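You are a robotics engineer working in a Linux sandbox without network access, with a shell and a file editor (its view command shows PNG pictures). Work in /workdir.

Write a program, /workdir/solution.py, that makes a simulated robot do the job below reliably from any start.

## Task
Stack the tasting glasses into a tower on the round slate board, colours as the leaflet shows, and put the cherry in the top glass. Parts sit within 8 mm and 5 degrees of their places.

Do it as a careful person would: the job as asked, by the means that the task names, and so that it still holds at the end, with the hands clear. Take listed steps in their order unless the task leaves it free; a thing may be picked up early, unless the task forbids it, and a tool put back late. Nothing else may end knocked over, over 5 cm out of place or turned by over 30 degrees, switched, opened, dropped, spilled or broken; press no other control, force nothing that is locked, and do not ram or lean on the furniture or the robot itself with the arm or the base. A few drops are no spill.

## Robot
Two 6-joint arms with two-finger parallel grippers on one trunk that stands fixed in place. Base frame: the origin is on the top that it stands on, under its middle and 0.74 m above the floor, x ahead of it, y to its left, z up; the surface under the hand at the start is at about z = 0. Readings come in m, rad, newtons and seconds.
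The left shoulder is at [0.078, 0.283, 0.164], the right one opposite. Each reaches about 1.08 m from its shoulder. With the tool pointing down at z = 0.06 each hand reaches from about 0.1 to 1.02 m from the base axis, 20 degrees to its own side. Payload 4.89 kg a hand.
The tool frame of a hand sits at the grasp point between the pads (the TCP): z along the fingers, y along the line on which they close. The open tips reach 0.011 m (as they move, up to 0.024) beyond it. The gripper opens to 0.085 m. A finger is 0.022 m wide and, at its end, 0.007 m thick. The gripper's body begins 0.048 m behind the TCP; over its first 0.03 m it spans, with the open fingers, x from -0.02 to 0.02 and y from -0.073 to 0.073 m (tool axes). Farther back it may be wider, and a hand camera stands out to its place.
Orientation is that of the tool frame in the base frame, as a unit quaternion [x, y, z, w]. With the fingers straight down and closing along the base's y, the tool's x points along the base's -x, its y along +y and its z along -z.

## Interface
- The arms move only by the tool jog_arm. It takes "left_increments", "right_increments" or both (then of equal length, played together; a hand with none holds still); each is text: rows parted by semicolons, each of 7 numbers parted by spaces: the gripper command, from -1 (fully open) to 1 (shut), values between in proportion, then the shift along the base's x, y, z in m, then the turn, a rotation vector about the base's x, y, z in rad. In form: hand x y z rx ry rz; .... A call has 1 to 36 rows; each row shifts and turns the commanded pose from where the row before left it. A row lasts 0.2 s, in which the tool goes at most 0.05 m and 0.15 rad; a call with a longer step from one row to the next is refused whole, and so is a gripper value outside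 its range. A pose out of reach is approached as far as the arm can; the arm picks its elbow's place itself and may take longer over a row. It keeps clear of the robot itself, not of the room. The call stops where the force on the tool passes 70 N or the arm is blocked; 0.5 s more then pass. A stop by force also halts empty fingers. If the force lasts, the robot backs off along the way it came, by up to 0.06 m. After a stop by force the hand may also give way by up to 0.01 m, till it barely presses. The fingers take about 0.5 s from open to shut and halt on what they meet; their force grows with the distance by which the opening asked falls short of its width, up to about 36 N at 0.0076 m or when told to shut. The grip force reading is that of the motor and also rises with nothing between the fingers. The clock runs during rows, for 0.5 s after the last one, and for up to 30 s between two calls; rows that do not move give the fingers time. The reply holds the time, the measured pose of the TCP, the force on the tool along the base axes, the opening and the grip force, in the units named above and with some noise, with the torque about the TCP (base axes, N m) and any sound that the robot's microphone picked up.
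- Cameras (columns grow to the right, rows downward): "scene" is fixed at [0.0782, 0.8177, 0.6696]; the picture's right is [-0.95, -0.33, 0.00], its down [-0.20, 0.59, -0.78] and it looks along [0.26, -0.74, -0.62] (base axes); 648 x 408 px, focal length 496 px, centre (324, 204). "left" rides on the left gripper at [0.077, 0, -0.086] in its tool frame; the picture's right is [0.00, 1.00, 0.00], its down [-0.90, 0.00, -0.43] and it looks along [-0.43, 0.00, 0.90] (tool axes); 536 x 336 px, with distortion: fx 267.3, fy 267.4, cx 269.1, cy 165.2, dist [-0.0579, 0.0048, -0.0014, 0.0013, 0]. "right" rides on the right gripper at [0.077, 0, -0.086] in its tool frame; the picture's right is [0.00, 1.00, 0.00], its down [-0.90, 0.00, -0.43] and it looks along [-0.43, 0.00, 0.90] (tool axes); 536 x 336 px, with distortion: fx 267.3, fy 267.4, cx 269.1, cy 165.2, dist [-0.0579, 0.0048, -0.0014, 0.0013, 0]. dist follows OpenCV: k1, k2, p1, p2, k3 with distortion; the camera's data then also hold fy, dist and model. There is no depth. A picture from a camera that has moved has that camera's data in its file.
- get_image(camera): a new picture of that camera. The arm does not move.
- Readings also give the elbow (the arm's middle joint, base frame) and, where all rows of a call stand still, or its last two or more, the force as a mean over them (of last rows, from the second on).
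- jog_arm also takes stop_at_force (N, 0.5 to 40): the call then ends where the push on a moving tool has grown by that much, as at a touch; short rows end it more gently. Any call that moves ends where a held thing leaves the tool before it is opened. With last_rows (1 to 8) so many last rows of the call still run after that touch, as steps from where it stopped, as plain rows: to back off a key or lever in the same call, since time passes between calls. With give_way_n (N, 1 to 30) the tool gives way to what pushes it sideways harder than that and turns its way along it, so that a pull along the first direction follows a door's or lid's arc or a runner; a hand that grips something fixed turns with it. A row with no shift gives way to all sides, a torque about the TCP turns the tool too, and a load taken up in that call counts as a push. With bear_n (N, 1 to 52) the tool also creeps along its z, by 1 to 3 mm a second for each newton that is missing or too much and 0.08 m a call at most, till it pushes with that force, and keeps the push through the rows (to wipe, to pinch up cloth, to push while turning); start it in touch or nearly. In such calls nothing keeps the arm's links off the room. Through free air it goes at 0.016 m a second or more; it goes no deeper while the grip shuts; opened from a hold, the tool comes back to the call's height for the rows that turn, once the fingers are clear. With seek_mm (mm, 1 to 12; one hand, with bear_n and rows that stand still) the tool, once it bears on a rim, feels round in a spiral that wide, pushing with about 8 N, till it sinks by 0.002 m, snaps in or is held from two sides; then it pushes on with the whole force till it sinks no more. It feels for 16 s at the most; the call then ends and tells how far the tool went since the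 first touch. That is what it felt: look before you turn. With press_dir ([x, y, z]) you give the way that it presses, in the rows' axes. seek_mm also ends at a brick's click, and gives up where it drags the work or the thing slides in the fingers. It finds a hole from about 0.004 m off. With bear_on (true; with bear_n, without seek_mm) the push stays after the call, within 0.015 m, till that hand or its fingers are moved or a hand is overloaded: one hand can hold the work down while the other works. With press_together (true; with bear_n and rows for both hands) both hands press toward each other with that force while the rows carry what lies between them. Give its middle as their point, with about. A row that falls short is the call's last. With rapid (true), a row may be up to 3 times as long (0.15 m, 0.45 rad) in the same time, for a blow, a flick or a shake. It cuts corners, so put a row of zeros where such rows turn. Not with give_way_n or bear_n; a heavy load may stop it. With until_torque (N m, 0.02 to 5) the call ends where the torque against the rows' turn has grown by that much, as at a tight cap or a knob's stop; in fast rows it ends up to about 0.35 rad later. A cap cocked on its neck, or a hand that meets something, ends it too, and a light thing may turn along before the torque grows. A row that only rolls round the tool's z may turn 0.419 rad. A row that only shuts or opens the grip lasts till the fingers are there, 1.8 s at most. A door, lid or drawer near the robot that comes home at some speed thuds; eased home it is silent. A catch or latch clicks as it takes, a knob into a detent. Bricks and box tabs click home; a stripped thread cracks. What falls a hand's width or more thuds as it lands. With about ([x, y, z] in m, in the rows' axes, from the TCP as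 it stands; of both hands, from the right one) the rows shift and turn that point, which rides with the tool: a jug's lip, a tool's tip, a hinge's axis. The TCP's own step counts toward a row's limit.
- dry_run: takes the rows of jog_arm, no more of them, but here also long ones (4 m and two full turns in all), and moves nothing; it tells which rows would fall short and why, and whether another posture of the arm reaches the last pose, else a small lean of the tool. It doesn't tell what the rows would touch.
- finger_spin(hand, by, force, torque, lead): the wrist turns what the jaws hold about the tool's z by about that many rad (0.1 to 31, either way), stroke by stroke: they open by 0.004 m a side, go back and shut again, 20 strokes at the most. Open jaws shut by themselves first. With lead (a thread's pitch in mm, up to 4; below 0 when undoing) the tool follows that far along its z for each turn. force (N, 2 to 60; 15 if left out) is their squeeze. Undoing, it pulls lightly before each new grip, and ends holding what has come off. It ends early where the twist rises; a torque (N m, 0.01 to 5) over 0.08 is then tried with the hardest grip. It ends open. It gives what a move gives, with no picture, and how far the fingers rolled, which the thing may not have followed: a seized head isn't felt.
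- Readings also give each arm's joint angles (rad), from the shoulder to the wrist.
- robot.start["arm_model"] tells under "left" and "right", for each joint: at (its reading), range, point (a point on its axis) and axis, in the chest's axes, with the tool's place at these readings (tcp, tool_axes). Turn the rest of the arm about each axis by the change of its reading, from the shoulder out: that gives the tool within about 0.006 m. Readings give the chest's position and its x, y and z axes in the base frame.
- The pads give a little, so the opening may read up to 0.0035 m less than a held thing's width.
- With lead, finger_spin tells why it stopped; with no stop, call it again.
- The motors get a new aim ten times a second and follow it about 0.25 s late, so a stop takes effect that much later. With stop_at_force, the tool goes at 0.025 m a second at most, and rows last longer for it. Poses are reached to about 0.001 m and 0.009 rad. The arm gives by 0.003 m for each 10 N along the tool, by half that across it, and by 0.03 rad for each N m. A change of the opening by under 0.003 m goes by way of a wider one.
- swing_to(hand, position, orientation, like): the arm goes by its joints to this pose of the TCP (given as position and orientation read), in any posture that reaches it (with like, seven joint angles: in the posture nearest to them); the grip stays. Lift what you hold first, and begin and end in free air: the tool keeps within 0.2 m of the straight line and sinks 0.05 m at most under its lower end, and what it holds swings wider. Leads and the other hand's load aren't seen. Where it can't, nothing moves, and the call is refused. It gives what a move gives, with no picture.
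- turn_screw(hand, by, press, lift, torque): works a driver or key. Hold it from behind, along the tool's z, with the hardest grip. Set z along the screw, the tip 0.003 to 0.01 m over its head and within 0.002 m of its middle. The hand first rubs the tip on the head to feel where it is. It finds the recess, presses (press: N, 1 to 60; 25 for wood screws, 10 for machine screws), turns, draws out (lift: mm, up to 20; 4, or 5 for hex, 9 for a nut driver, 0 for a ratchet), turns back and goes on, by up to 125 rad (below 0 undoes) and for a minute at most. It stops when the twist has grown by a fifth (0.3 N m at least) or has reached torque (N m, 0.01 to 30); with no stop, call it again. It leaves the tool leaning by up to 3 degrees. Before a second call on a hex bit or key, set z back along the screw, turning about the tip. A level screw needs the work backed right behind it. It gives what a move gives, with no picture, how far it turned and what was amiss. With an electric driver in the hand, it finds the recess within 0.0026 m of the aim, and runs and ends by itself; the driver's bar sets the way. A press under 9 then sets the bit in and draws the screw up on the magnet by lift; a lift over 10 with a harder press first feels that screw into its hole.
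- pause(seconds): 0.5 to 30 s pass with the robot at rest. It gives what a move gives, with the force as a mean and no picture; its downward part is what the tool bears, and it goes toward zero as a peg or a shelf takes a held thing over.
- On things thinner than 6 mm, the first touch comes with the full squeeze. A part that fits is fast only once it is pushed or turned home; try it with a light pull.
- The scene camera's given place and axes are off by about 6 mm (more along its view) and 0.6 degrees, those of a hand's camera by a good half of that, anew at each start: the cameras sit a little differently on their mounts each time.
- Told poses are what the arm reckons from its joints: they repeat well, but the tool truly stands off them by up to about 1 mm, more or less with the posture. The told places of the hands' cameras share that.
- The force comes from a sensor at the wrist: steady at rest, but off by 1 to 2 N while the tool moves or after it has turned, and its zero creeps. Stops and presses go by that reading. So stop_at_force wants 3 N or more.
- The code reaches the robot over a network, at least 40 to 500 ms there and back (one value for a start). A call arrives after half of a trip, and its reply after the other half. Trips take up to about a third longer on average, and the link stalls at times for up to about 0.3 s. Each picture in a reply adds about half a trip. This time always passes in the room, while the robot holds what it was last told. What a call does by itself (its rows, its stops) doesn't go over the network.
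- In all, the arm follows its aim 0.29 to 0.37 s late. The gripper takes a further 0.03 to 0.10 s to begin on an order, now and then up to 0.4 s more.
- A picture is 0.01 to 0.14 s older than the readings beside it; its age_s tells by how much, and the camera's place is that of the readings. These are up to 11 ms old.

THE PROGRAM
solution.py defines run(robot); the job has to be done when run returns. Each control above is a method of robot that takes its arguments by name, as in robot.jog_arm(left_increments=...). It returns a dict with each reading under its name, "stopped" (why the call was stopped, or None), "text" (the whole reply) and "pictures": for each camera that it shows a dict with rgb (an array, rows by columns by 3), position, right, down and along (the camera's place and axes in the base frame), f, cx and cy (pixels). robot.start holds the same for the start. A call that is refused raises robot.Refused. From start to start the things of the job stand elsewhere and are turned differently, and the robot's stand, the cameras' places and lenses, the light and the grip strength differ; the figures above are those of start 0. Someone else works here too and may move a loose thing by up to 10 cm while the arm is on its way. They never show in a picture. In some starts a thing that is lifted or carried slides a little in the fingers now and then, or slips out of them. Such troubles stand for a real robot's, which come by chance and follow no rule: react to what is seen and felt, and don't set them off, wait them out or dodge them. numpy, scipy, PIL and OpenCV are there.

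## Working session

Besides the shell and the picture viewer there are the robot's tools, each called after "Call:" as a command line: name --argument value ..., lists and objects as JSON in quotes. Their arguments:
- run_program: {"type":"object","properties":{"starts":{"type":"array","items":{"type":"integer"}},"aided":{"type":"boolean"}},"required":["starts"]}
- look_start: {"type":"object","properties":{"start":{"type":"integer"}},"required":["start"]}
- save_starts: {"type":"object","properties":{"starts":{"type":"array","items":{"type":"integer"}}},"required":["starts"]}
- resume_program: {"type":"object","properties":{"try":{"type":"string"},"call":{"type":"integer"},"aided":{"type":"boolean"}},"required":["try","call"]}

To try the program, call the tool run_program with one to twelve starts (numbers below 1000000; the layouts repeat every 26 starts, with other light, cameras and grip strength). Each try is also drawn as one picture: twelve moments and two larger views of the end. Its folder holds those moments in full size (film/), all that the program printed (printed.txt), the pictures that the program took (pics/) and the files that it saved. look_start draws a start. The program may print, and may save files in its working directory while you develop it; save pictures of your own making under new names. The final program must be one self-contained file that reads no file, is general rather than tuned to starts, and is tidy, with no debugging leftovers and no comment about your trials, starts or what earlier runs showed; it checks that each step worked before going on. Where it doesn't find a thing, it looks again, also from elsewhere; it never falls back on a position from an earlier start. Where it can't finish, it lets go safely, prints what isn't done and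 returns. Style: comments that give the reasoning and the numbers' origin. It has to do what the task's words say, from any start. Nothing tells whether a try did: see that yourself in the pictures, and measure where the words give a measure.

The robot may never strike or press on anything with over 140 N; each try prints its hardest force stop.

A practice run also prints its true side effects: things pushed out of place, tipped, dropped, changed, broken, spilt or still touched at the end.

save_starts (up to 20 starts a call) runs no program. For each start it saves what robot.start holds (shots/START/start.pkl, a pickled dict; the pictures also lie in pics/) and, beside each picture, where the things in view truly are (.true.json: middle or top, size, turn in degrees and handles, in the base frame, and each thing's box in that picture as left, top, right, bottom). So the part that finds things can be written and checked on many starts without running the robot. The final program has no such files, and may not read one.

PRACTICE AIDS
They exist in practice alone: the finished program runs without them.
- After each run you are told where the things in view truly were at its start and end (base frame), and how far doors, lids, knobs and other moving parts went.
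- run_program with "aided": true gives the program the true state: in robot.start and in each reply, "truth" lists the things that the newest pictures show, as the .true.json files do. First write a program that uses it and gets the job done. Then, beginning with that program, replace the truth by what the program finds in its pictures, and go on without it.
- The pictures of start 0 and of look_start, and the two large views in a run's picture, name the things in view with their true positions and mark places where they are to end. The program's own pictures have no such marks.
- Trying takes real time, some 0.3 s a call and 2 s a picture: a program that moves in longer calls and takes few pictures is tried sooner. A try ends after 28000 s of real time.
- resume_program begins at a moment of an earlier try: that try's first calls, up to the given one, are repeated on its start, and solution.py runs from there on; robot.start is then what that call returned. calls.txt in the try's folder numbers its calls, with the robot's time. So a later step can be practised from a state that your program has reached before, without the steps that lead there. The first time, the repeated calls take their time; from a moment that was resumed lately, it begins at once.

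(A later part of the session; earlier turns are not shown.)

View /workdir/runs/030_start312/film.png

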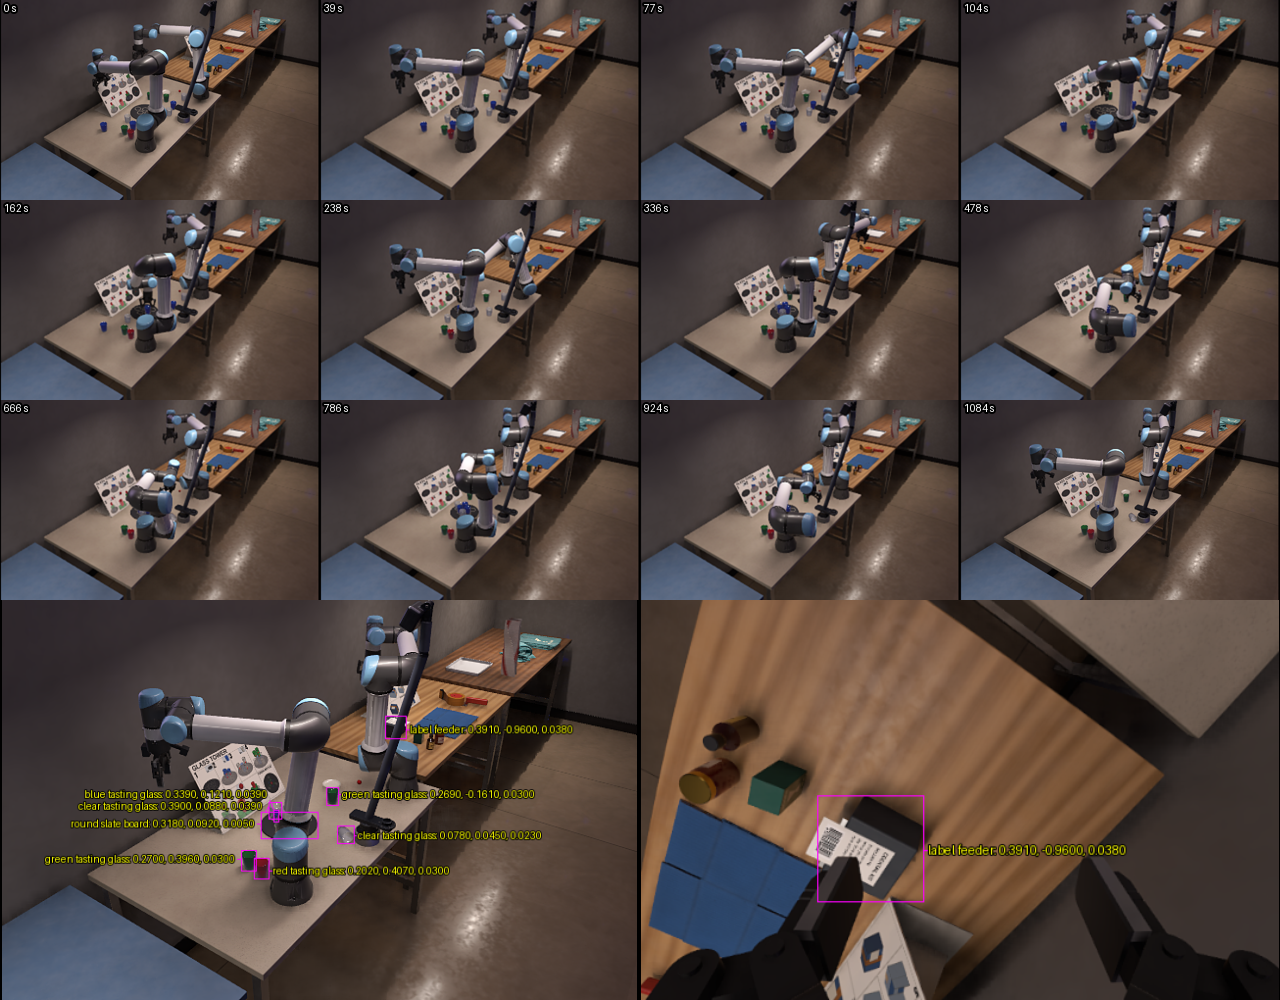

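```bash
cd /workdir; ls runs/030_start312 runs/030_start312/pics | head -100; wc -l src/*
```

```text
runs/030_start312:
calls.txt
film
film.png
pics
printed.txt
solution.py

runs/030_start312/pics:
000_left.json
000_left.png
000_right.json
000_right.png
000_scene.json
000_scene.png
008_left.json
008_left.png
012_left.json
012_left.png
015_left.json
015_left.png
019_left.json
019_left.png
022_left.json
022_left.png
026_left.json
026_left.png
030_left.json
030_left.png
037_right.json
037_right.png
040_right.json
040_right.png
044_right.json
044_right.png
047_right.json
047_right.png
051_right.json
051_right.png
055_right.json
055_right.png
059_right.json
059_right.png
063_right.json
063_right.png
067_right.json
067_right.png
070_right.json
070_right.png
074_right.json
074_right.png
081_left.json
081_left.png
084_left.json
084_left.png
088_left.json
088_left.png
091_left.json
091_left.png
095_left.json
095_left.png
101_left.json
101_left.png
103_left.json
103_left.png
111_left.json
111_left.png
118_left.json
118_left.png
124_left.json
124_left.png
126_left.json
126_left.png
133_left.json
133_left.png
140_left.json
140_left.png
148_right.json
148_right.png
150_right.json
150_right.png
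157_right.json
157_right.png
164_right.json
164_right.png
173_left.json
173_left.png
175_left.json
175_left.png
182_left.json
182_left.png
189_left.json
189_left.png
194_left.json
194_left.png
196_left.json
196_left.png
203_left.json
203_left.png
210_left.json
   182 src/10_model.py
   308 src/20_arm.py
   512 src/30_vision.py
   171 src/40_plan.py
   114 src/45_look.py
   279 src/50_hand.py
   382 src/60_job.py
  1948 total
```

```bash
cd /workdir && cat src/10_model.py | sed -n 60,200p; cat src/20_arm.py
```

```text
def apart(a, b):
    """Distance as seen from above."""
    return np.linalg.norm(np.asarray(a)[..., :2] - np.asarray(b)[..., :2], axis=-1)


class Thing:
    """A round thing. Its axis runs from the foot to the mouth."""

    def __init__(self, kind, middle, axis=UP, colour=None):
        self.kind, self.colour = kind, colour
        self.middle, self.axis = np.array(middle, float), np.array(axis, float)
        self.score = self.seen = self.fill = self.contrast = 0.0    # how well it showed; see Evidence

    def distance(self, points):
        """How far points are from its surface; negative inside."""
        foot, top, height = SHAPES[self.kind]
        offset = points - self.middle
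        along = offset @ self.axis
        across = np.sqrt(np.maximum((offset ** 2).sum(-1) - along ** 2, 0))
        side = across - (foot + (top - foot) * np.clip(along / height + 0.5, 0, 1))
        end = np.abs(along) - height / 2
        outside = np.hypot(np.maximum(side, 0), np.maximum(end, 0))
        return outside + np.minimum(np.maximum(side, end), 0)

    def corners(self):
        """Points round both ends; their hull is the thing."""
        foot, top, height = SHAPES[self.kind]
        first = unit(np.cross(self.axis, np.eye(3)[np.abs(self.axis).argmin()]))
        ring = level(np.arange(24) * np.pi / 12) @ [first, np.cross(self.axis, first), self.axis]
        return self.middle + np.vstack([top * ring + self.axis * height / 2, foot * ring - self.axis * height / 2])


class Board(Thing):
    """The slate. `turn` is the bearing of one corner ring from its middle."""

    def __init__(self, x, y, turn):
        super().__init__("board", [x, y, BOARD_TOP / 2])
        self.turn = turn

    def places(self):
        """The middles of the ten glasses, in the leaflet's order: the three inner
        rings, the three corners, the three hollows between them, the top."""
        corners = level(self.turn + np.arange(3) * 2 * np.pi / 3) * RING_PITCH / np.sqrt(3)
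        tier = UP * GLASS_HEIGHT
        offsets = np.vstack([-corners, 2 * corners, corners + tier, 2 * tier])
        return self.middle + UP * (BOARD_TOP + GLASS_HEIGHT) / 2 + offsets

    def rings(self):
        return self.places()[:6] - UP * GLASS_HEIGHT / 2


class Leaflet:
    """An A3 sheet that leans back on a stand. `foot` is the middle of its lower
    edge and `turn` the bearing in which it leans away from the reader."""

    LENGTH, SLOPE = 0.297, np.radians(62)

    def __init__(self, x, y, turn):
        self.foot, self.turn = np.array([x, y, 0.0]), turn
        self.back, self.right = level(turn), level(turn - np.pi / 2)
        self.rise = self.back * np.cos(self.SLOPE) + UP * np.sin(self.SLOPE)

    def point(self, across, down):
        """The point at these shares of the page, counted from its top left corner."""
        across, down = np.asarray(across, float)[..., None], np.asarray(down, float)[..., None]
        return (self.foot + self.right * (across - 0.5) * LEAFLET_WIDTH
                + self.rise * (1 - down) * self.LENGTH)

    def corners(self):
        """Points along the edges of sheet and stand."""
        run = np.linspace(0, 1, 9)
        return np.vstack([self.point(run, 0 * run), self.point(run, 0 * run + 1),
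                          self.point(run, 0 * run + 1) + self.back * LEAFLET_DEPTH])

    def distance(self, points):
        offset = points - self.foot
        depth = offset @ self.back
        profile = np.max([offset @ np.cross(self.right, self.rise), -depth,
                          depth - LEAFLET_DEPTH, offset[..., 2] - LEAFLET_TOP], axis=0)
        side = np.abs(offset @ self.right) - LEAFLET_WIDTH / 2
        outside = np.hypot(np.maximum(profile, 0), np.maximum(side, 0))
        return outside + np.minimum(np.maximum(profile, side), 0)


class Wall:
    """The wall behind the table."""

    def __init__(self, x):
        self.x = x

    def distance(self, points):
        return self.x - points[..., 0]


class Table:
    """What is known of the things on the table."""

    def __init__(self):
        self.board = None
        self.leaflet = None
        self.things = []
        self.sides = TABLE_Y    # its right and left edge

    def wall(self):
        """The wall, as near as it can be: a little behind the leaflet's stand or, until
        that is found, just beyond where the hands start."""
        return Wall(0.68 if self.leaflet is None else self.leaflet.corners()[:, 0].max() + 0.035)

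    def solids(self):
        return [s for s in (self.wall(), self.board, self.leaflet, *self.things) if s is not None]

    def holds(self, places, inset):
        """Whether places are on the table top, this far in from its edges."""
        x, y = places[..., 0], places[..., 1]
        return np.min([x - TABLE_X[0], self.wall().x - x, y - self.sides[0], self.sides[1] - y], axis=0) > inset

    def ground(self, places):
        """The height of what a loose thing would rest on there."""
        return np.where(apart(places, self.board.middle) < BOARD_RADIUS, BOARD_TOP, 0.0)


# ---------------------------------------------------------------------------
# The robot's body
#
# A pose of a hand is [x, y, z, yaw, tilt]; the fingers always close along a
# horizontal line. At tilt 0 they point down and the camera looks toward the
# bearing `yaw`. A positive tilt swings the finger tips toward that bearing,
# which puts the camera on the low side.
# ---------------------------------------------------------------------------

FULLY_OPEN = 0.085
LONGEST_SLIDE = 0.028   # a gripped rim has this much pad below it
CAMERA_IN_TOOL, CAMERA_PITCH = np.array([0.077, 0.0, -0.086]), 0.446   # from the data sheet


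def tool_axes(poses):
    """The tool's x, y and z axes as the columns of a matrix, for one or many poses."""
    poses = np.asarray(poses, float)
    ahead, tilt = level(poses[..., 3]), poses[..., 4, None]
    return np.stack([-ahead * np.cos(tilt) - UP * np.sin(tilt),
                     level(poses[..., 3] + np.pi / 2),
                     ahead * np.sin(tilt) - UP * np.cos(tilt)], -1)


def pose_at(point, yaw, tilt=0.0):
    return np.array([*point, yaw, tilt], float)


def shifted(pose, shift):
    moved = np.array(pose, float)
    moved[..., :3] += shift
    return moved


def at_height(pose, z):
    moved = np.array(pose, float)
    moved[..., 2] = z
    return moved


def tip_reach(opening):
    """How far the finger tips stand beyond the TCP; the linkage pushes them out as it shuts."""
    return np.interp(opening, [0.0, 0.025, 0.05, 0.07, FULLY_OPEN], [0.024, 0.0238, 0.021, 0.0165, 0.011])


class Balls:
    """A solid as a cluster of balls. Centres are (..., ball, 3); `margins` is the
    room that each ball is to keep from everything else."""

    def __init__(self, centres, radii, margins):
        self.centres, self.radii, self.margins = centres, radii, margins

    @classmethod
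    def rod(cls, a, b, radius, count, margin=0.012):
        a, b = np.broadcast_arrays(np.asarray(a, float), np.asarray(b, float))
        centres = a[..., None, :] + (b - a)[..., None, :] * np.linspace(0, 1, count)[:, None]
        return cls(centres, np.full(count, radius), np.full(count, margin))

    def __add__(self, other):
        return type(self)(np.concatenate([self.centres, other.centres], -2),
                          np.r_[self.radii, other.radii], np.r_[self.margins, other.margins])

    def carried(self, poses):
        """These balls, given in the tool's frame, at each of the poses."""
        centres = poses[:, None, :3] + self.centres @ tool_axes(poses).transpose(0, 2, 1)
        return Balls(centres, self.radii, self.margins)

    def distance(self, points):
        square = ((points ** 2).sum(-1)[..., None] + (self.centres ** 2).sum(-1)[..., None, :]
                  - 2 * points @ np.swapaxes(self.centres, -1, -2))
        return (np.sqrt(np.maximum(square, 0)) - self.radii).min(-1)

    def room(self, obstacle):
        """The least distance to the obstacle beyond the margins."""
        return (obstacle.distance(self.centres) - self.radii - self.margins).min(-1)


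class Limb(Balls):
    """A part of an arm."""


def guarded(room):
    """Room between two limbs. The controller halts them 1 to 2.5 cm apart, so that much counts for little."""
    return np.interp(room, [-1, 0.008, 0.025, 0.035, 1], [-0.3, 0.0, 0.002, 0.01, 0.3])


# The camera mast between the arms: foot, bracket, and the pole that leans backward.
MAST = (Balls.rod([0, 0, 0.015], [0, 0, 0.04], 0.052, 2)
        + Balls.rod([0.05, 0, 0.1], [-0.09, 0, 0.1], 0.032, 6)
        + Balls.rod([0, 0, 0.1], [-0.16, 0, 0.78], 0.028, 20))


def hand_balls(opening):
    """Gripper, fingers and camera in the tool's frame (data sheet and side views of the hand)."""
    balls = (Balls.rod([0, 0, -0.14], [0, 0, -0.085], 0.041, 3, 0.006)
             + Balls.rod([0.045, 0, -0.125], [0.082, 0, -0.1], 0.036, 2, 0.008))
    tip = tip_reach(opening)
    for side in (-1, 1):
        pad, knuckle = side * opening / 2, side * (opening / 2 + 0.015)
        balls += Balls.rod([0, knuckle, tip - 0.048], [0, side * 0.058, -0.066], 0.02, 3, 0.003)
        for x in (-0.006, 0.006):
            balls += Balls.rod([x, pad + side * 0.007, tip - 0.012],
                               [x, pad + side * 0.007, tip - 0.034], 0.0075, 3, 0.002)
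            balls += Balls.rod([x, pad + side * 0.0035, tip - 0.005], 0, 0.0055, 1, 0.002)
    return balls


class Arm:
    """One arm's shape and inverse kinematics, in the posture that it starts in:
    elbow up, the shoulder's offset toward the other arm, the wrist's link forward."""

    def __init__(self, name, start):
        model = start["arm_model"][name]
        self.name, self.side = name, 1 if name == "left" else -1
        base, shoulder, _, elbow, forearm_end, corner, _ = np.array(model["point"])
        inward = -self.side * np.array(model["axis"][1])

        def length(v):
            return np.linalg.norm(v - inward * (v @ inward))

        self.base = base + start["chest position"]
        self.upper, self.fore = length(elbow - shoulder), length(forearm_end - elbow)
        self.offset = (corner - base) @ inward
        self.link = abs((model["tcp"] - corner) @ model["axis"][5])
        self.hand = np.linalg.norm(np.cross(model["tcp"] - corner, model["axis"][5]))
        self.limits = np.array(model["range"])[[0, 1, 3, 4, 5, 6]] + [0.08, -0.08]
        # Also keep off the stretched elbow and the straight wrist, where joints race.
        self.limits[2, 0], self.limits[4] = 0.3, [0.45, np.pi - 0.45]
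        self.column = (Limb.rod(self.base * [1, 1, 0.1], self.base * [1, 1, 0.3], 0.078, 2)
                       + Limb.rod(self.base - 0.07 * UP, self.base + 0.02 * UP, 0.066, 3))
        self.asked = FULLY_OPEN     # the opening last asked of the fingers
        self.load = None            # what they hold, as a Thing in the tool's frame
        self.gripped = None         # the same as it was first gripped, before any sliding
        self.mount = np.zeros(6)    # shift and turn of the camera off its told place
        self.read(start)

    def read(self, reply):
        self.rotation = Rotation.from_quat(reply[self.name + "_orientation"])
        _, y, z = self.rotation.as_matrix().T
        yaw = bearing(y) - np.pi / 2
        self.pose = pose_at(reply[self.name + "_position"], yaw, np.arctan2(z @ level(yaw), -z[2]))
        self.width = reply[self.name + "_width"]

    def heading(self, poses):
        """The bearing of the upright plane in which the arm folds."""
        wrist = poses[..., :3] - self.hand * tool_axes(poses)[..., 2]
        spread = np.maximum(apart(wrist, self.base), self.offset)
        return wrap(bearing(wrist - self.base) + self.side * np.arcsin(self.offset / spread))

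    def unwound(self, poses):
        """The poses with their yaw counted from the middle of the last joint's range,
        so that going from one to another never crosses that joint's stop."""
        poses = np.array(poses, float)
        heading = self.heading(poses)
        poses[..., 3] = heading + wrap(poses[..., 3] - heading)
        return poses

    def posture(self, poses):
        """For each pose: how far the joints are from their limits (a radian counts as
        0.15 m of room), and upper arm, forearm and wrist as balls."""
        axes = tool_axes(poses)
        x, z = axes[..., 0], axes[..., 2]
        wrist = poses[:, :3] - self.hand * z
        heading = self.heading(poses)
        ahead, inward = level(heading), level(heading - self.side * np.pi / 2)
        link = unit(self.side * np.cross(inward, z))
        corner = wrist - self.link * link
        out, up = ((corner - self.base) * ahead).sum(1), corner[:, 2] - self.base[2]
        bend = np.arccos(np.clip((out ** 2 + up ** 2 - self.upper ** 2 - self.fore ** 2)
                                 / (2 * self.upper * self.fore), -1, 1))
        lean = np.arctan2(out, up) - np.arctan2(self.fore * np.sin(bend), self.upper + self.fore * np.cos(bend))
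        joints = np.stack([-self.side * heading, lean, bend,
                           lean + bend + np.arctan2(link[:, 2], (link * ahead).sum(1)),
                           np.arccos((inward * z).sum(1)),
                           np.arctan2((np.cross(link, x) * z).sum(1), -(link * x).sum(1))], 1)
        slack = 0.15 * np.minimum(joints - self.limits[:, 0], self.limits[:, 1] - joints).min(1)
        slack = np.minimum(slack, apart(wrist, self.base) - self.offset - 0.04)   # nearer in, the first joint races
        elbow = self.base + self.upper * (ahead * np.sin(lean)[:, None] + UP * np.cos(lean)[:, None])
        forearm_end = corner - self.offset * inward
        # Radii of the tubes and joint housings, with a little for the gaps between balls.
        upper = (Balls.rod(self.base + 0.05 * inward, self.base + 0.155 * inward, 0.062, 5, 0.0)
                 + Balls.rod(self.base + 0.138 * inward, elbow + 0.138 * inward, 0.056, 9, 0.008)
                 + Balls.rod(elbow + 0.15 * inward, elbow + 0.02 * inward, 0.064, 4))
        fore = Balls.rod(elbow + 0.007 * inward, forearm_end, 0.046, 9)
        head = (Balls.rod(forearm_end - 0.012 * inward, corner - 0.045 * inward, 0.046, 3)
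                + Balls.rod(corner - 0.02 * link, wrist - 0.04 * link, 0.046, 3)
                + Balls.rod(wrist - 0.02 * z, wrist + 0.07 * z, 0.046, 3))
        return slack, upper, fore, head

    def body(self, pose=None):
        """The whole moving arm at one pose, by default where it stands."""
        poses = np.array([self.pose if pose is None else pose])
        _, upper, fore, head = self.posture(poses)
        balls = upper + fore + head + hand_balls(self.width).carried(poses)
        return Limb(balls.centres[0], balls.radii, balls.margins)

    def room(self, poses, obstacles, opening, load=None, alone=True):
        """The room left at each pose; negative where something is too near or out of reach.
        Without `alone`, only the obstacles count, not the arm itself or the table."""
        poses = np.atleast_2d(poses)
        slack, upper, fore, head = self.posture(poses)
        hand = hand_balls(opening).carried(poses)
        bare = fore + head + hand
        if load is not None and load.kind == "glass":
            # A glass is given room for sliding down as far as it can without falling out.
            hand += Balls.rod(load.middle - (0.012 + LONGEST_SLIDE) * load.axis, load.middle + 0.02 * load.axis,
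                              RIM_RADIUS - 0.001, 5, 0.002).carried(poses)
        outer, whole = head + hand, upper + fore + head + hand
        rooms = [guarded(whole.room(o)) if isinstance(o, Limb) else whole.room(o) for o in obstacles]
        if alone:
            # The fingers, the only thin parts, may come right down to the table.
            above = (bare.centres[..., 2] - bare.radii - bare.margins * (bare.radii > 0.01)).min(1)
            rooms += [slack, np.where(above > 0, 1, above - 0.002), hand.room(fore),
                      guarded(outer.room(self.column)), guarded(outer.room(upper))]
        return np.min(rooms, axis=0)


# ---------------------------------------------------------------------------
# Moving
# ---------------------------------------------------------------------------

# Metres per row of 0.2 s; the controller takes 0.05 m and 0.15 rad at most.
BRISK, CAREFUL, LIFTING, SLOW, FEELING, CREEP = 0.045, 0.03, 0.02, 0.012, 0.005, 0.001
TURN_STEP = 0.135


def trace(waypoints, step):
    """Poses, one per row, along straight legs that each start and end softly."""
    poses = [np.array([waypoints[0]], float)]
    for a, b in zip(waypoints, waypoints[1:]):
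        rows = max(np.linalg.norm(b[:3] - a[:3]) / step, np.linalg.norm(b[3:] - a[3:]) / TURN_STEP)
        if rows < 1e-6:
            continue
        speeds = np.r_[0.4, np.ones(int(np.ceil(max(rows - 0.8, 0)))), 0.4]
        poses.append(a + (b - a) * (np.cumsum(speeds) / speeds.sum())[:, None])
    return np.vstack(poses)


def leading_to(arm, waypoints, step):
    """The poses from where the arm stands through the waypoints. The last one comes twice:
    the arm lags 0.3 s and has to be at rest for a picture."""
    poses = trace(arm.unwound([arm.pose, *waypoints]), step)
    return np.vstack([poses[1:], poses[-1:]])


def rows_for(arm, poses):
    """The rows of jog_arm that lead from where the arm stands through the poses."""
    rotations = Rotation.concatenate([arm.rotation, Rotation.from_matrix(tool_axes(poses))])
    turns = (rotations[1:] * rotations[:-1].inv()).as_rotvec()
    shifts = np.diff(np.vstack([arm.pose[:3], poses[:, :3]]), axis=0)
    return np.hstack([shifts, turns])


def increments(arm, rows):
    command = 1 - 2 * arm.asked / FULLY_OPEN
    return {arm.name + "_increments": ";".join(" ".join(f"{v:.6f}" for v in (command, *row)) for row in rows)}


class Trouble(Exception):
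    """A step did not work out; the job looks again and tries anew."""


class Body:
    """Both arms, and the calls that move them."""

    def __init__(self, robot):
        self.robot = robot
        self.arms = [Arm("left", robot.start), Arm("right", robot.start)]
        # The fixed camera may stand within an arm's reach.
        self.fixtures = MAST + Balls.rod(robot.start["pictures"]["scene"]["position"], 0, 0.09, 1)

    def other(self, arm):
        return self.arms[1 - self.arms.index(arm)]

    def accepts(self, arm, waypoints):
        """Whether the controller would take the arm through these waypoints."""
        poses = leading_to(arm, waypoints, BRISK)
        # A dry run takes 36 rows at most, but long ones: the corners and some 20 poses between them.
        corner = np.linalg.norm(poses[:, None, :3] - np.array(waypoints)[:, :3], axis=2).min(1) < 1e-6
        keep = np.arange(len(poses)) % (len(poses) // 20 + 1) == 0
        keep |= corner & ~(np.roll(corner, 1) & np.roll(corner, -1))
        try:
            reply = self.robot.dry_run(**increments(arm, rows_for(arm, poses[keep])))
        except self.robot.Refused:
            return False
        return "short" not in reply["text"]

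    def jog(self, arm, rows, **options):
        """Play rows, 36 to a call. Returns why the arm stopped early, or None."""
        for first in range(0, len(rows), 36):
            try:
                reply = self.robot.jog_arm(**increments(arm, rows[first:first + 36]), **options)
            except self.robot.Refused as refusal:
                raise Trouble(f"a move was refused: {refusal}") from refusal
            for each in self.arms:
                each.read(reply)
            if reply["stopped"]:
                return reply["stopped"]
        return None

    def follow(self, arm, waypoints, step=BRISK, **options):
        return self.jog(arm, rows_for(arm, leading_to(arm, waypoints, step)), **options)

    def set_fingers(self, arm, opening, rows=1):
        """Bring the fingers to an opening, in several stages if it is to be gentle."""
        for arm.asked in np.linspace(arm.asked, opening, rows + 1)[1:]:
            self.jog(arm, np.zeros((1, 6)))
```

```bash
cd /workdir && cat src/40_plan.py src/45_look.py
```

```text
# ---------------------------------------------------------------------------
# Finding ways
# ---------------------------------------------------------------------------

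YAWS = np.arange(24) * np.pi / 12
TRAVEL_HEIGHT = 0.13    # of the TCP: a held glass then clears the standing ones by 2 cm
PARK_HEIGHT = 0.38      # well above the leaflet, the tallest thing on the table


def above(pose, lift=0.04):
    return at_height(pose, max(TRAVEL_HEIGHT, pose[2] + lift))


def backed(poses, by=0.02):
    """Drawn back along the fingers. A tilted hand goes up and down there, farther from what made it tilt."""
    return shifted(poses, -by * tool_axes(poses)[..., 2])


class Mover(Body):
    """Moves the arms between the known things without touching any."""

    def __init__(self, robot, table):
        super().__init__(robot)
        self.table = table

    def surroundings(self, arm, ignore=None):
        """What is in this arm's way however the other one stands."""
        return [self.fixtures, self.other(arm).column] + [s for s in self.table.solids() if s is not ignore]

    def obstacles(self, arm, ignore=None):
        return self.surroundings(arm, ignore) + [self.other(arm).body()]

    def hazard(self, waypoints):
        """How bad a fall along this way would be: worse from higher up, and near other things."""
        points = trace(waypoints * [1, 1, 1, 0, 0], 0.02)[:, :3]
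        weight = 12 * (points[:, 2] - TRAVEL_HEIGHT)
        for thing in self.table.things:
            weight += 2 * np.clip(1 - apart(points, thing.middle) / 0.1, 0, 1)
        return 0.02 * weight.sum()

    def free_ways(self, arm, start, goal, load):
        """The waypoints of each free way, the best first: up, across (perhaps round one corner), down."""
        start, goal = arm.unwound([start, goal])
        opening = arm.width if load is None else 2 * SHAPES[load.kind][1]
        corners = [(start[:2] + goal[:2]) / 2, start[:2], goal[:2]]
        corners += [end[:2] + reach * level(yaw)[:2]
                    for end, reach in ((goal, 0.13), (start, 0.08)) for yaw in YAWS[::3]]
        corners += [arm.base[:2] + reach * level(arm.side * angle)[:2]
                    for reach in (0.27, 0.42) for angle in (-1.2, -0.8, -0.4, 0.0, 0.4)]
        ways = [] if load else [(0.0, np.array([start, goal]))]
        lowest = min(start[2], goal[2])
        for height in [lowest] + [h for h in (0.16, 0.21, 0.27, 0.34, 0.42) if h > lowest + 0.01]:
            second = max(goal[2], height)
            # It rises at once or, from under something, only at the corner.
            for corner, first in itertools.product(corners, {max(start[2], height), max(start[2], TRAVEL_HEIGHT)}):
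                before, after = apart(start, corner), apart(corner, goal)
                # The hand turns evenly along the way, or else on only one of the two legs.
                for extra, share in ((0, before / max(before + after, 1e-9)), (0.15, 0), (0.15, 1)):
                    via = np.r_[corner, 0, start[3:] + share * (goal[3:] - start[3:])]
                    way = np.array([start, at_height(start, first), at_height(via, first),
                                    at_height(via, second), at_height(goal, second), goal])
                    if not extra:
                        cost = np.linalg.norm(np.diff(way[:, :3], axis=0), axis=1).sum()
                        cost += self.hazard(way) if load else 0.1 * (second > first)
                    ways.append((cost + extra, way))
        obstacles = self.obstacles(arm)
        here, there = arm.room([start, goal], obstacles, opening, load)
        if there < -0.002:
            return
        refusals = 0
        for spare, (_, way) in itertools.product((0.005, 0.0), sorted(ways, key=lambda w: w[0])):
            poses = trace(way, 0.015)
            # Away from its ends a way keeps 5 mm more if it can; out of a tight spot it may not get tighter.
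            need = np.minimum(np.minimum(here - 0.001 + 0.1 * apart(poses, start),
                                         there - 0.001 + 0.1 * apart(poses, goal)), spare + 0.001 * refusals)
            if all((arm.room(poses[part], obstacles, opening, load) >= need[part]).all()
                   for part in (slice(None, None, 6), slice(None))):
                yield straightened(way)[1:]
                refusals += 1

    def route(self, arm, goal):
        """The best free way from here to the goal that the controller accepts too, or None."""
        ways = itertools.islice(self.free_ways(arm, arm.pose, goal, arm.load), 6)
        return next((way for way in ways if self.accepts(arm, way)), None)

    def go(self, arm, goal):
        """Go to a pose. False, with nothing moved, if there is no free way."""
        way = self.route(arm, goal)
        if way is not None:
            self.go_along(arm, way, CAREFUL if arm.load else BRISK)
        return way is not None

    def go_along(self, arm, waypoints, step, **options):
        stopped = self.follow(arm, waypoints, step, **options)
        self.feel_load(arm)
        if stopped:
            raise Trouble(f"the {arm.name} arm was stopped: {stopped}")
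        if np.linalg.norm(arm.pose[:3] - waypoints[-1][:3]) > 0.005:
            raise Trouble(f"the {arm.name} arm fell short of its goal")

    def try_way(self, arm, way, step):
        """Whether the arm got to the end of a short way. Right at the controller's limit a
        move can fall short although its dry run did not, so the move itself has to tell."""
        if self.accepts(arm, way):
            self.follow(arm, way, step)
            self.feel_load(arm)
        return np.linalg.norm(arm.pose[:3] - way[-1][:3]) < 0.003

    def come_up(self, arm):
        """Raise the hand out of the things: straight or, where the robot's body is in the way, back
        along the fingers first. From a tight spot it then takes a step toward more room."""
        height = max([TRAVEL_HEIGHT] + [thing.middle[2] + 0.08 for thing in self.table.things
                                        if apart(thing.middle, arm.pose) < 0.05])
        for pose in (backed(arm.pose, by) for by in (0.0, 0.02, 0.05)):
            if arm.pose[2] < height - 0.003:
                self.try_way(arm, [pose, at_height(pose, max(pose[2], height))], LIFTING)
        steps = arm.pose + 0.02 * unit(grid([0, -1, 1], [0, -1, 1], [0, 1], [0], [0]))
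        rooms = np.minimum(arm.room(steps, self.obstacles(arm), arm.width, arm.load), 0.008)
        for index in np.argsort(-rooms, kind="stable"):
            if rooms[index] > rooms[0] + 0.001 and self.try_way(arm, [steps[index]], SLOW):
                return

    @staticmethod
    def feel_load(arm):
        """Fingers that have lost their load close to the opening that was asked."""
        if arm.load is not None and arm.width < arm.asked + 0.002:
            kind, arm.load = arm.load.kind, None
            raise Trouble(f"the {kind} is not in the {arm.name} hand")

    def rests(self, arm):
        """Poses in which an arm is out of the way, turned more or less to its own side."""
        poses = []
        for reach, height in ((0.42, PARK_HEIGHT), (0.3, PARK_HEIGHT), (0.36, PARK_HEIGHT + 0.15)):
            for angle in (0.6, 0.25, 1.0, 1.4, 1.8, -0.1):
                heading = arm.side * angle
                point = arm.base + reach * level(heading) + arm.offset * level(heading - arm.side * np.pi / 2)
                poses.append(at_height(pose_at(point, heading), height))
        return poses

    def rests_for(self, arm, poses):
        """The rests of the other arm that leave this one room at all these poses, the best first."""
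        other = self.other(arm)
        rests = sorted(self.rests(other), key=lambda rest: apart(rest, other.pose) > 0.01)
        rests = [rest for rest in rests if other.room(rest, self.surroundings(other), FULLY_OPEN)[0] > 0.012]
        rests.append(other.pose)
        rooms = [min(arm.room(poses, [other.body(rest)], FULLY_OPEN, alone=False).min(), 0.018) for rest in rests]
        return [rests[i] for i in np.argsort(np.negative(rooms), kind="stable") if rooms[i] > 0]

    def make_way(self, arm, poses):
        """Send the other arm out of the way of these poses; if this one blocks that, it steps aside first."""
        other = self.other(arm)
        for rest in self.rests_for(arm, poses):
            if np.linalg.norm(other.pose[:3] - rest[:3]) < 0.01 or self.go(other, rest):
                return True
            asides = self.rests_for(other, [rest, other.pose])[:2]
            if any(self.go(arm, aside) for aside in asides) and self.go(other, rest):
                return True
        return False


def straightened(way):
    """The way without waypoints that repeat or lie on a straight leg."""
    kept = [way[0]]
    for point, following in zip(way[1:-1], way[2:]):
        detour = (np.linalg.norm(point - kept[-1]) + np.linalg.norm(following - point)
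                  - np.linalg.norm(following - kept[-1]))
        if detour > 1e-5:
            kept.append(point)
    return np.array(kept + [way[-1]])


# ---------------------------------------------------------------------------
# Choosing where to look from
# ---------------------------------------------------------------------------

def viewpoints(aims, distance, yaws, tilts):
    """Poses that put an aim a little above the picture's middle, clear of the fingers."""
    poses = np.array([pose_at(*choice) for choice in itertools.product(aims, yaws, tilts)])
    slant = poses[:, 4:] + CAMERA_PITCH - 0.12
    sight = level(poses[:, 3]) * np.sin(slant) - UP * np.cos(slant)
    return shifted(poses, -distance * sight - tool_axes(poses) @ CAMERA_IN_TOOL)


class Eyes:
    """Takes pictures with the hand cameras."""

    def __init__(self, mover):
        self.mover, self.table = mover, mover.table

    def snap(self, arm):
        picture = self.mover.robot.get_image(camera=arm.name)["pictures"][arm.name]
        return View(picture, arm, sum((each.body() + each.column for each in self.mover.arms), MAST))

    def sees(self, arm, poses, points):
        """The camera's place for each pose, and which of the points it would show."""
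        other, axes = self.mover.other(arm), tool_axes(poses + [0, 0, 0, 0, CAMERA_PITCH])
        cameras = poses[:, :3] + tool_axes(poses) @ CAMERA_IN_TOOL
        fixed = MAST + arm.column + other.column + other.body(self.mover.rests(other)[0])
        _, upper, fore, _ = arm.posture(poses)
        own, shown = upper + fore, []
        for camera, turn, centres in zip(cameras, axes, own.centres):
            rays = unit(points - camera)
            up, right, depth = (rays @ turn).T
            # Within the picture, and above or between the fingers.
            framed = (np.abs(right) < 0.9 * depth) & (np.abs(up) < 0.52 * depth)
            framed &= (up > -0.08 * depth) | (np.abs(right) < 0.25 * depth)
            offsets = np.vstack([centres, fixed.centres]) - camera
            tangent = np.sqrt(np.abs((offsets ** 2).sum(1) - (np.r_[own.radii, fixed.radii] + 0.01) ** 2))
            nearer = tangent < np.linalg.norm(points - camera, axis=1)[:, None]
            shown.append(framed & ~((rays @ offsets.T > tangent) & nearer).any(1))
        return cameras, np.array(shown)

    def stations(self, poses, points, arms):
        """The (arm, pose, camera's place, points shown) that are free to go to."""
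        stations = []
        for arm in arms or self.mover.arms:
            free = poses[arm.room(poses, self.mover.surroundings(arm), FULLY_OPEN) > 0.01]
            free = free[free[:, 2] > TRAVEL_HEIGHT - 0.015]
            if len(free):
                stations += [(arm, *rest) for rest in zip(arm.unwound(free), *self.sees(arm, free, points))]
        return stations

    def visit(self, arm, pose):
        """A picture from that pose, or None if the arm can't get there."""
        arm.asked = FULLY_OPEN
        try:
            return self.snap(arm) if self.mover.make_way(arm, [pose]) and self.mover.go(arm, pose) else None
        except Trouble:
            return None

    def look_at(self, points, distance, yaws, tilts, arms=None):
        """One picture that shows most of the points, in a list; empty if there is no such place."""
        points = np.atleast_2d(points)

        def cost(station):
            arm, pose, _, shown = station
            return apart(pose, arm.pose) + 0.02 * abs(pose[3] - arm.unwound(arm.pose)[3]) - 5 * shown.mean()
        stations = self.stations(viewpoints([points.mean(0)], distance, yaws, tilts), points, arms)
        for arm, pose, _, shown in sorted(stations, key=cost)[:4]:
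            view = self.visit(arm, pose) if shown.mean() > 0.6 else None
            if view is not None:
                return [view]
        return []

    def circle(self, points, distances, tilts, variant=0, arms=None):
        """Pictures of the points from all round, one for each distance."""
        sectors = np.roll(YAWS, 10 + 3 * variant).reshape(len(distances), -1)
        return [view for distance, sector in zip(distances, sectors)
                for view in self.look_at(points, distance, sector[:-3], tilts, arms)]

    def survey(self, variant=0, near=None, reach=0.0):
        """Pictures that show each spot of the table twice, or those near one place.
        Each variant looks from other places."""
        spots = grid(np.arange(*TABLE_X, 0.04), np.arange(-0.72, 0.73, 0.04), [0.03])
        spots = spots[self.table.holds(spots, 0.03)]
        if self.table.leaflet is not None:
            spots = spots[self.table.leaflet.distance(spots) > 0.01]
        if near is None:
            # From this far the hand stays above the leaflet, wherever that stands.
            aims, distance, most = grid([0.1, 0.27, 0.45], spread(0.54, 0.18), [0]), 0.47, 14
            worth = np.where(np.abs(spots[:, 0] - 0.3) < 0.31, 1.0, 0.3)
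        else:
            aims, distance, most = near * [1, 1, 0] + grid([-0.06, 0.06], [-0.06, 0.06], [0]), 0.36, 4
            spots = spots[apart(spots, near) < reach]
            worth = 3 - 2.5 * apart(spots, near) / reach
        poses = viewpoints(aims, distance + 0.03 * (variant % 2), YAWS[variant % 3::3], [-0.3])
        stations = [s for s in self.stations(poses, spots, None) if near is not None or s[0].side * s[1][1] > -0.2]
        chosen, count = [], np.zeros(len(spots))
        while stations and len(chosen) < most:
            wanted = worth * np.select([count == 0, count == 1], [1.0, 0.4])
            # Newly shown spots count for a station, a long reach and a turned hand against it.
            gains = [wanted @ shown - 2 * apart(pose, arm.base) - 0.5 * abs(pose[3])
                     for arm, pose, _, shown in stations]
            best = stations[np.argmax(gains)]
            if wanted @ best[3] < 2.5 and len(chosen) >= 2:
                break
            chosen.append(best)
            count += best[3]
            stations = [s for s in stations if apart(s[2], best[2]) > 0.09]
        first = min(self.mover.arms, key=lambda arm: arm.pose[2])
        chosen.sort(key=lambda s: (s[0] is not first, s[1][3]))
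        views = [self.visit(arm, pose) for arm, pose, _, _ in chosen]
        return [view for view in views if view is not None]
```

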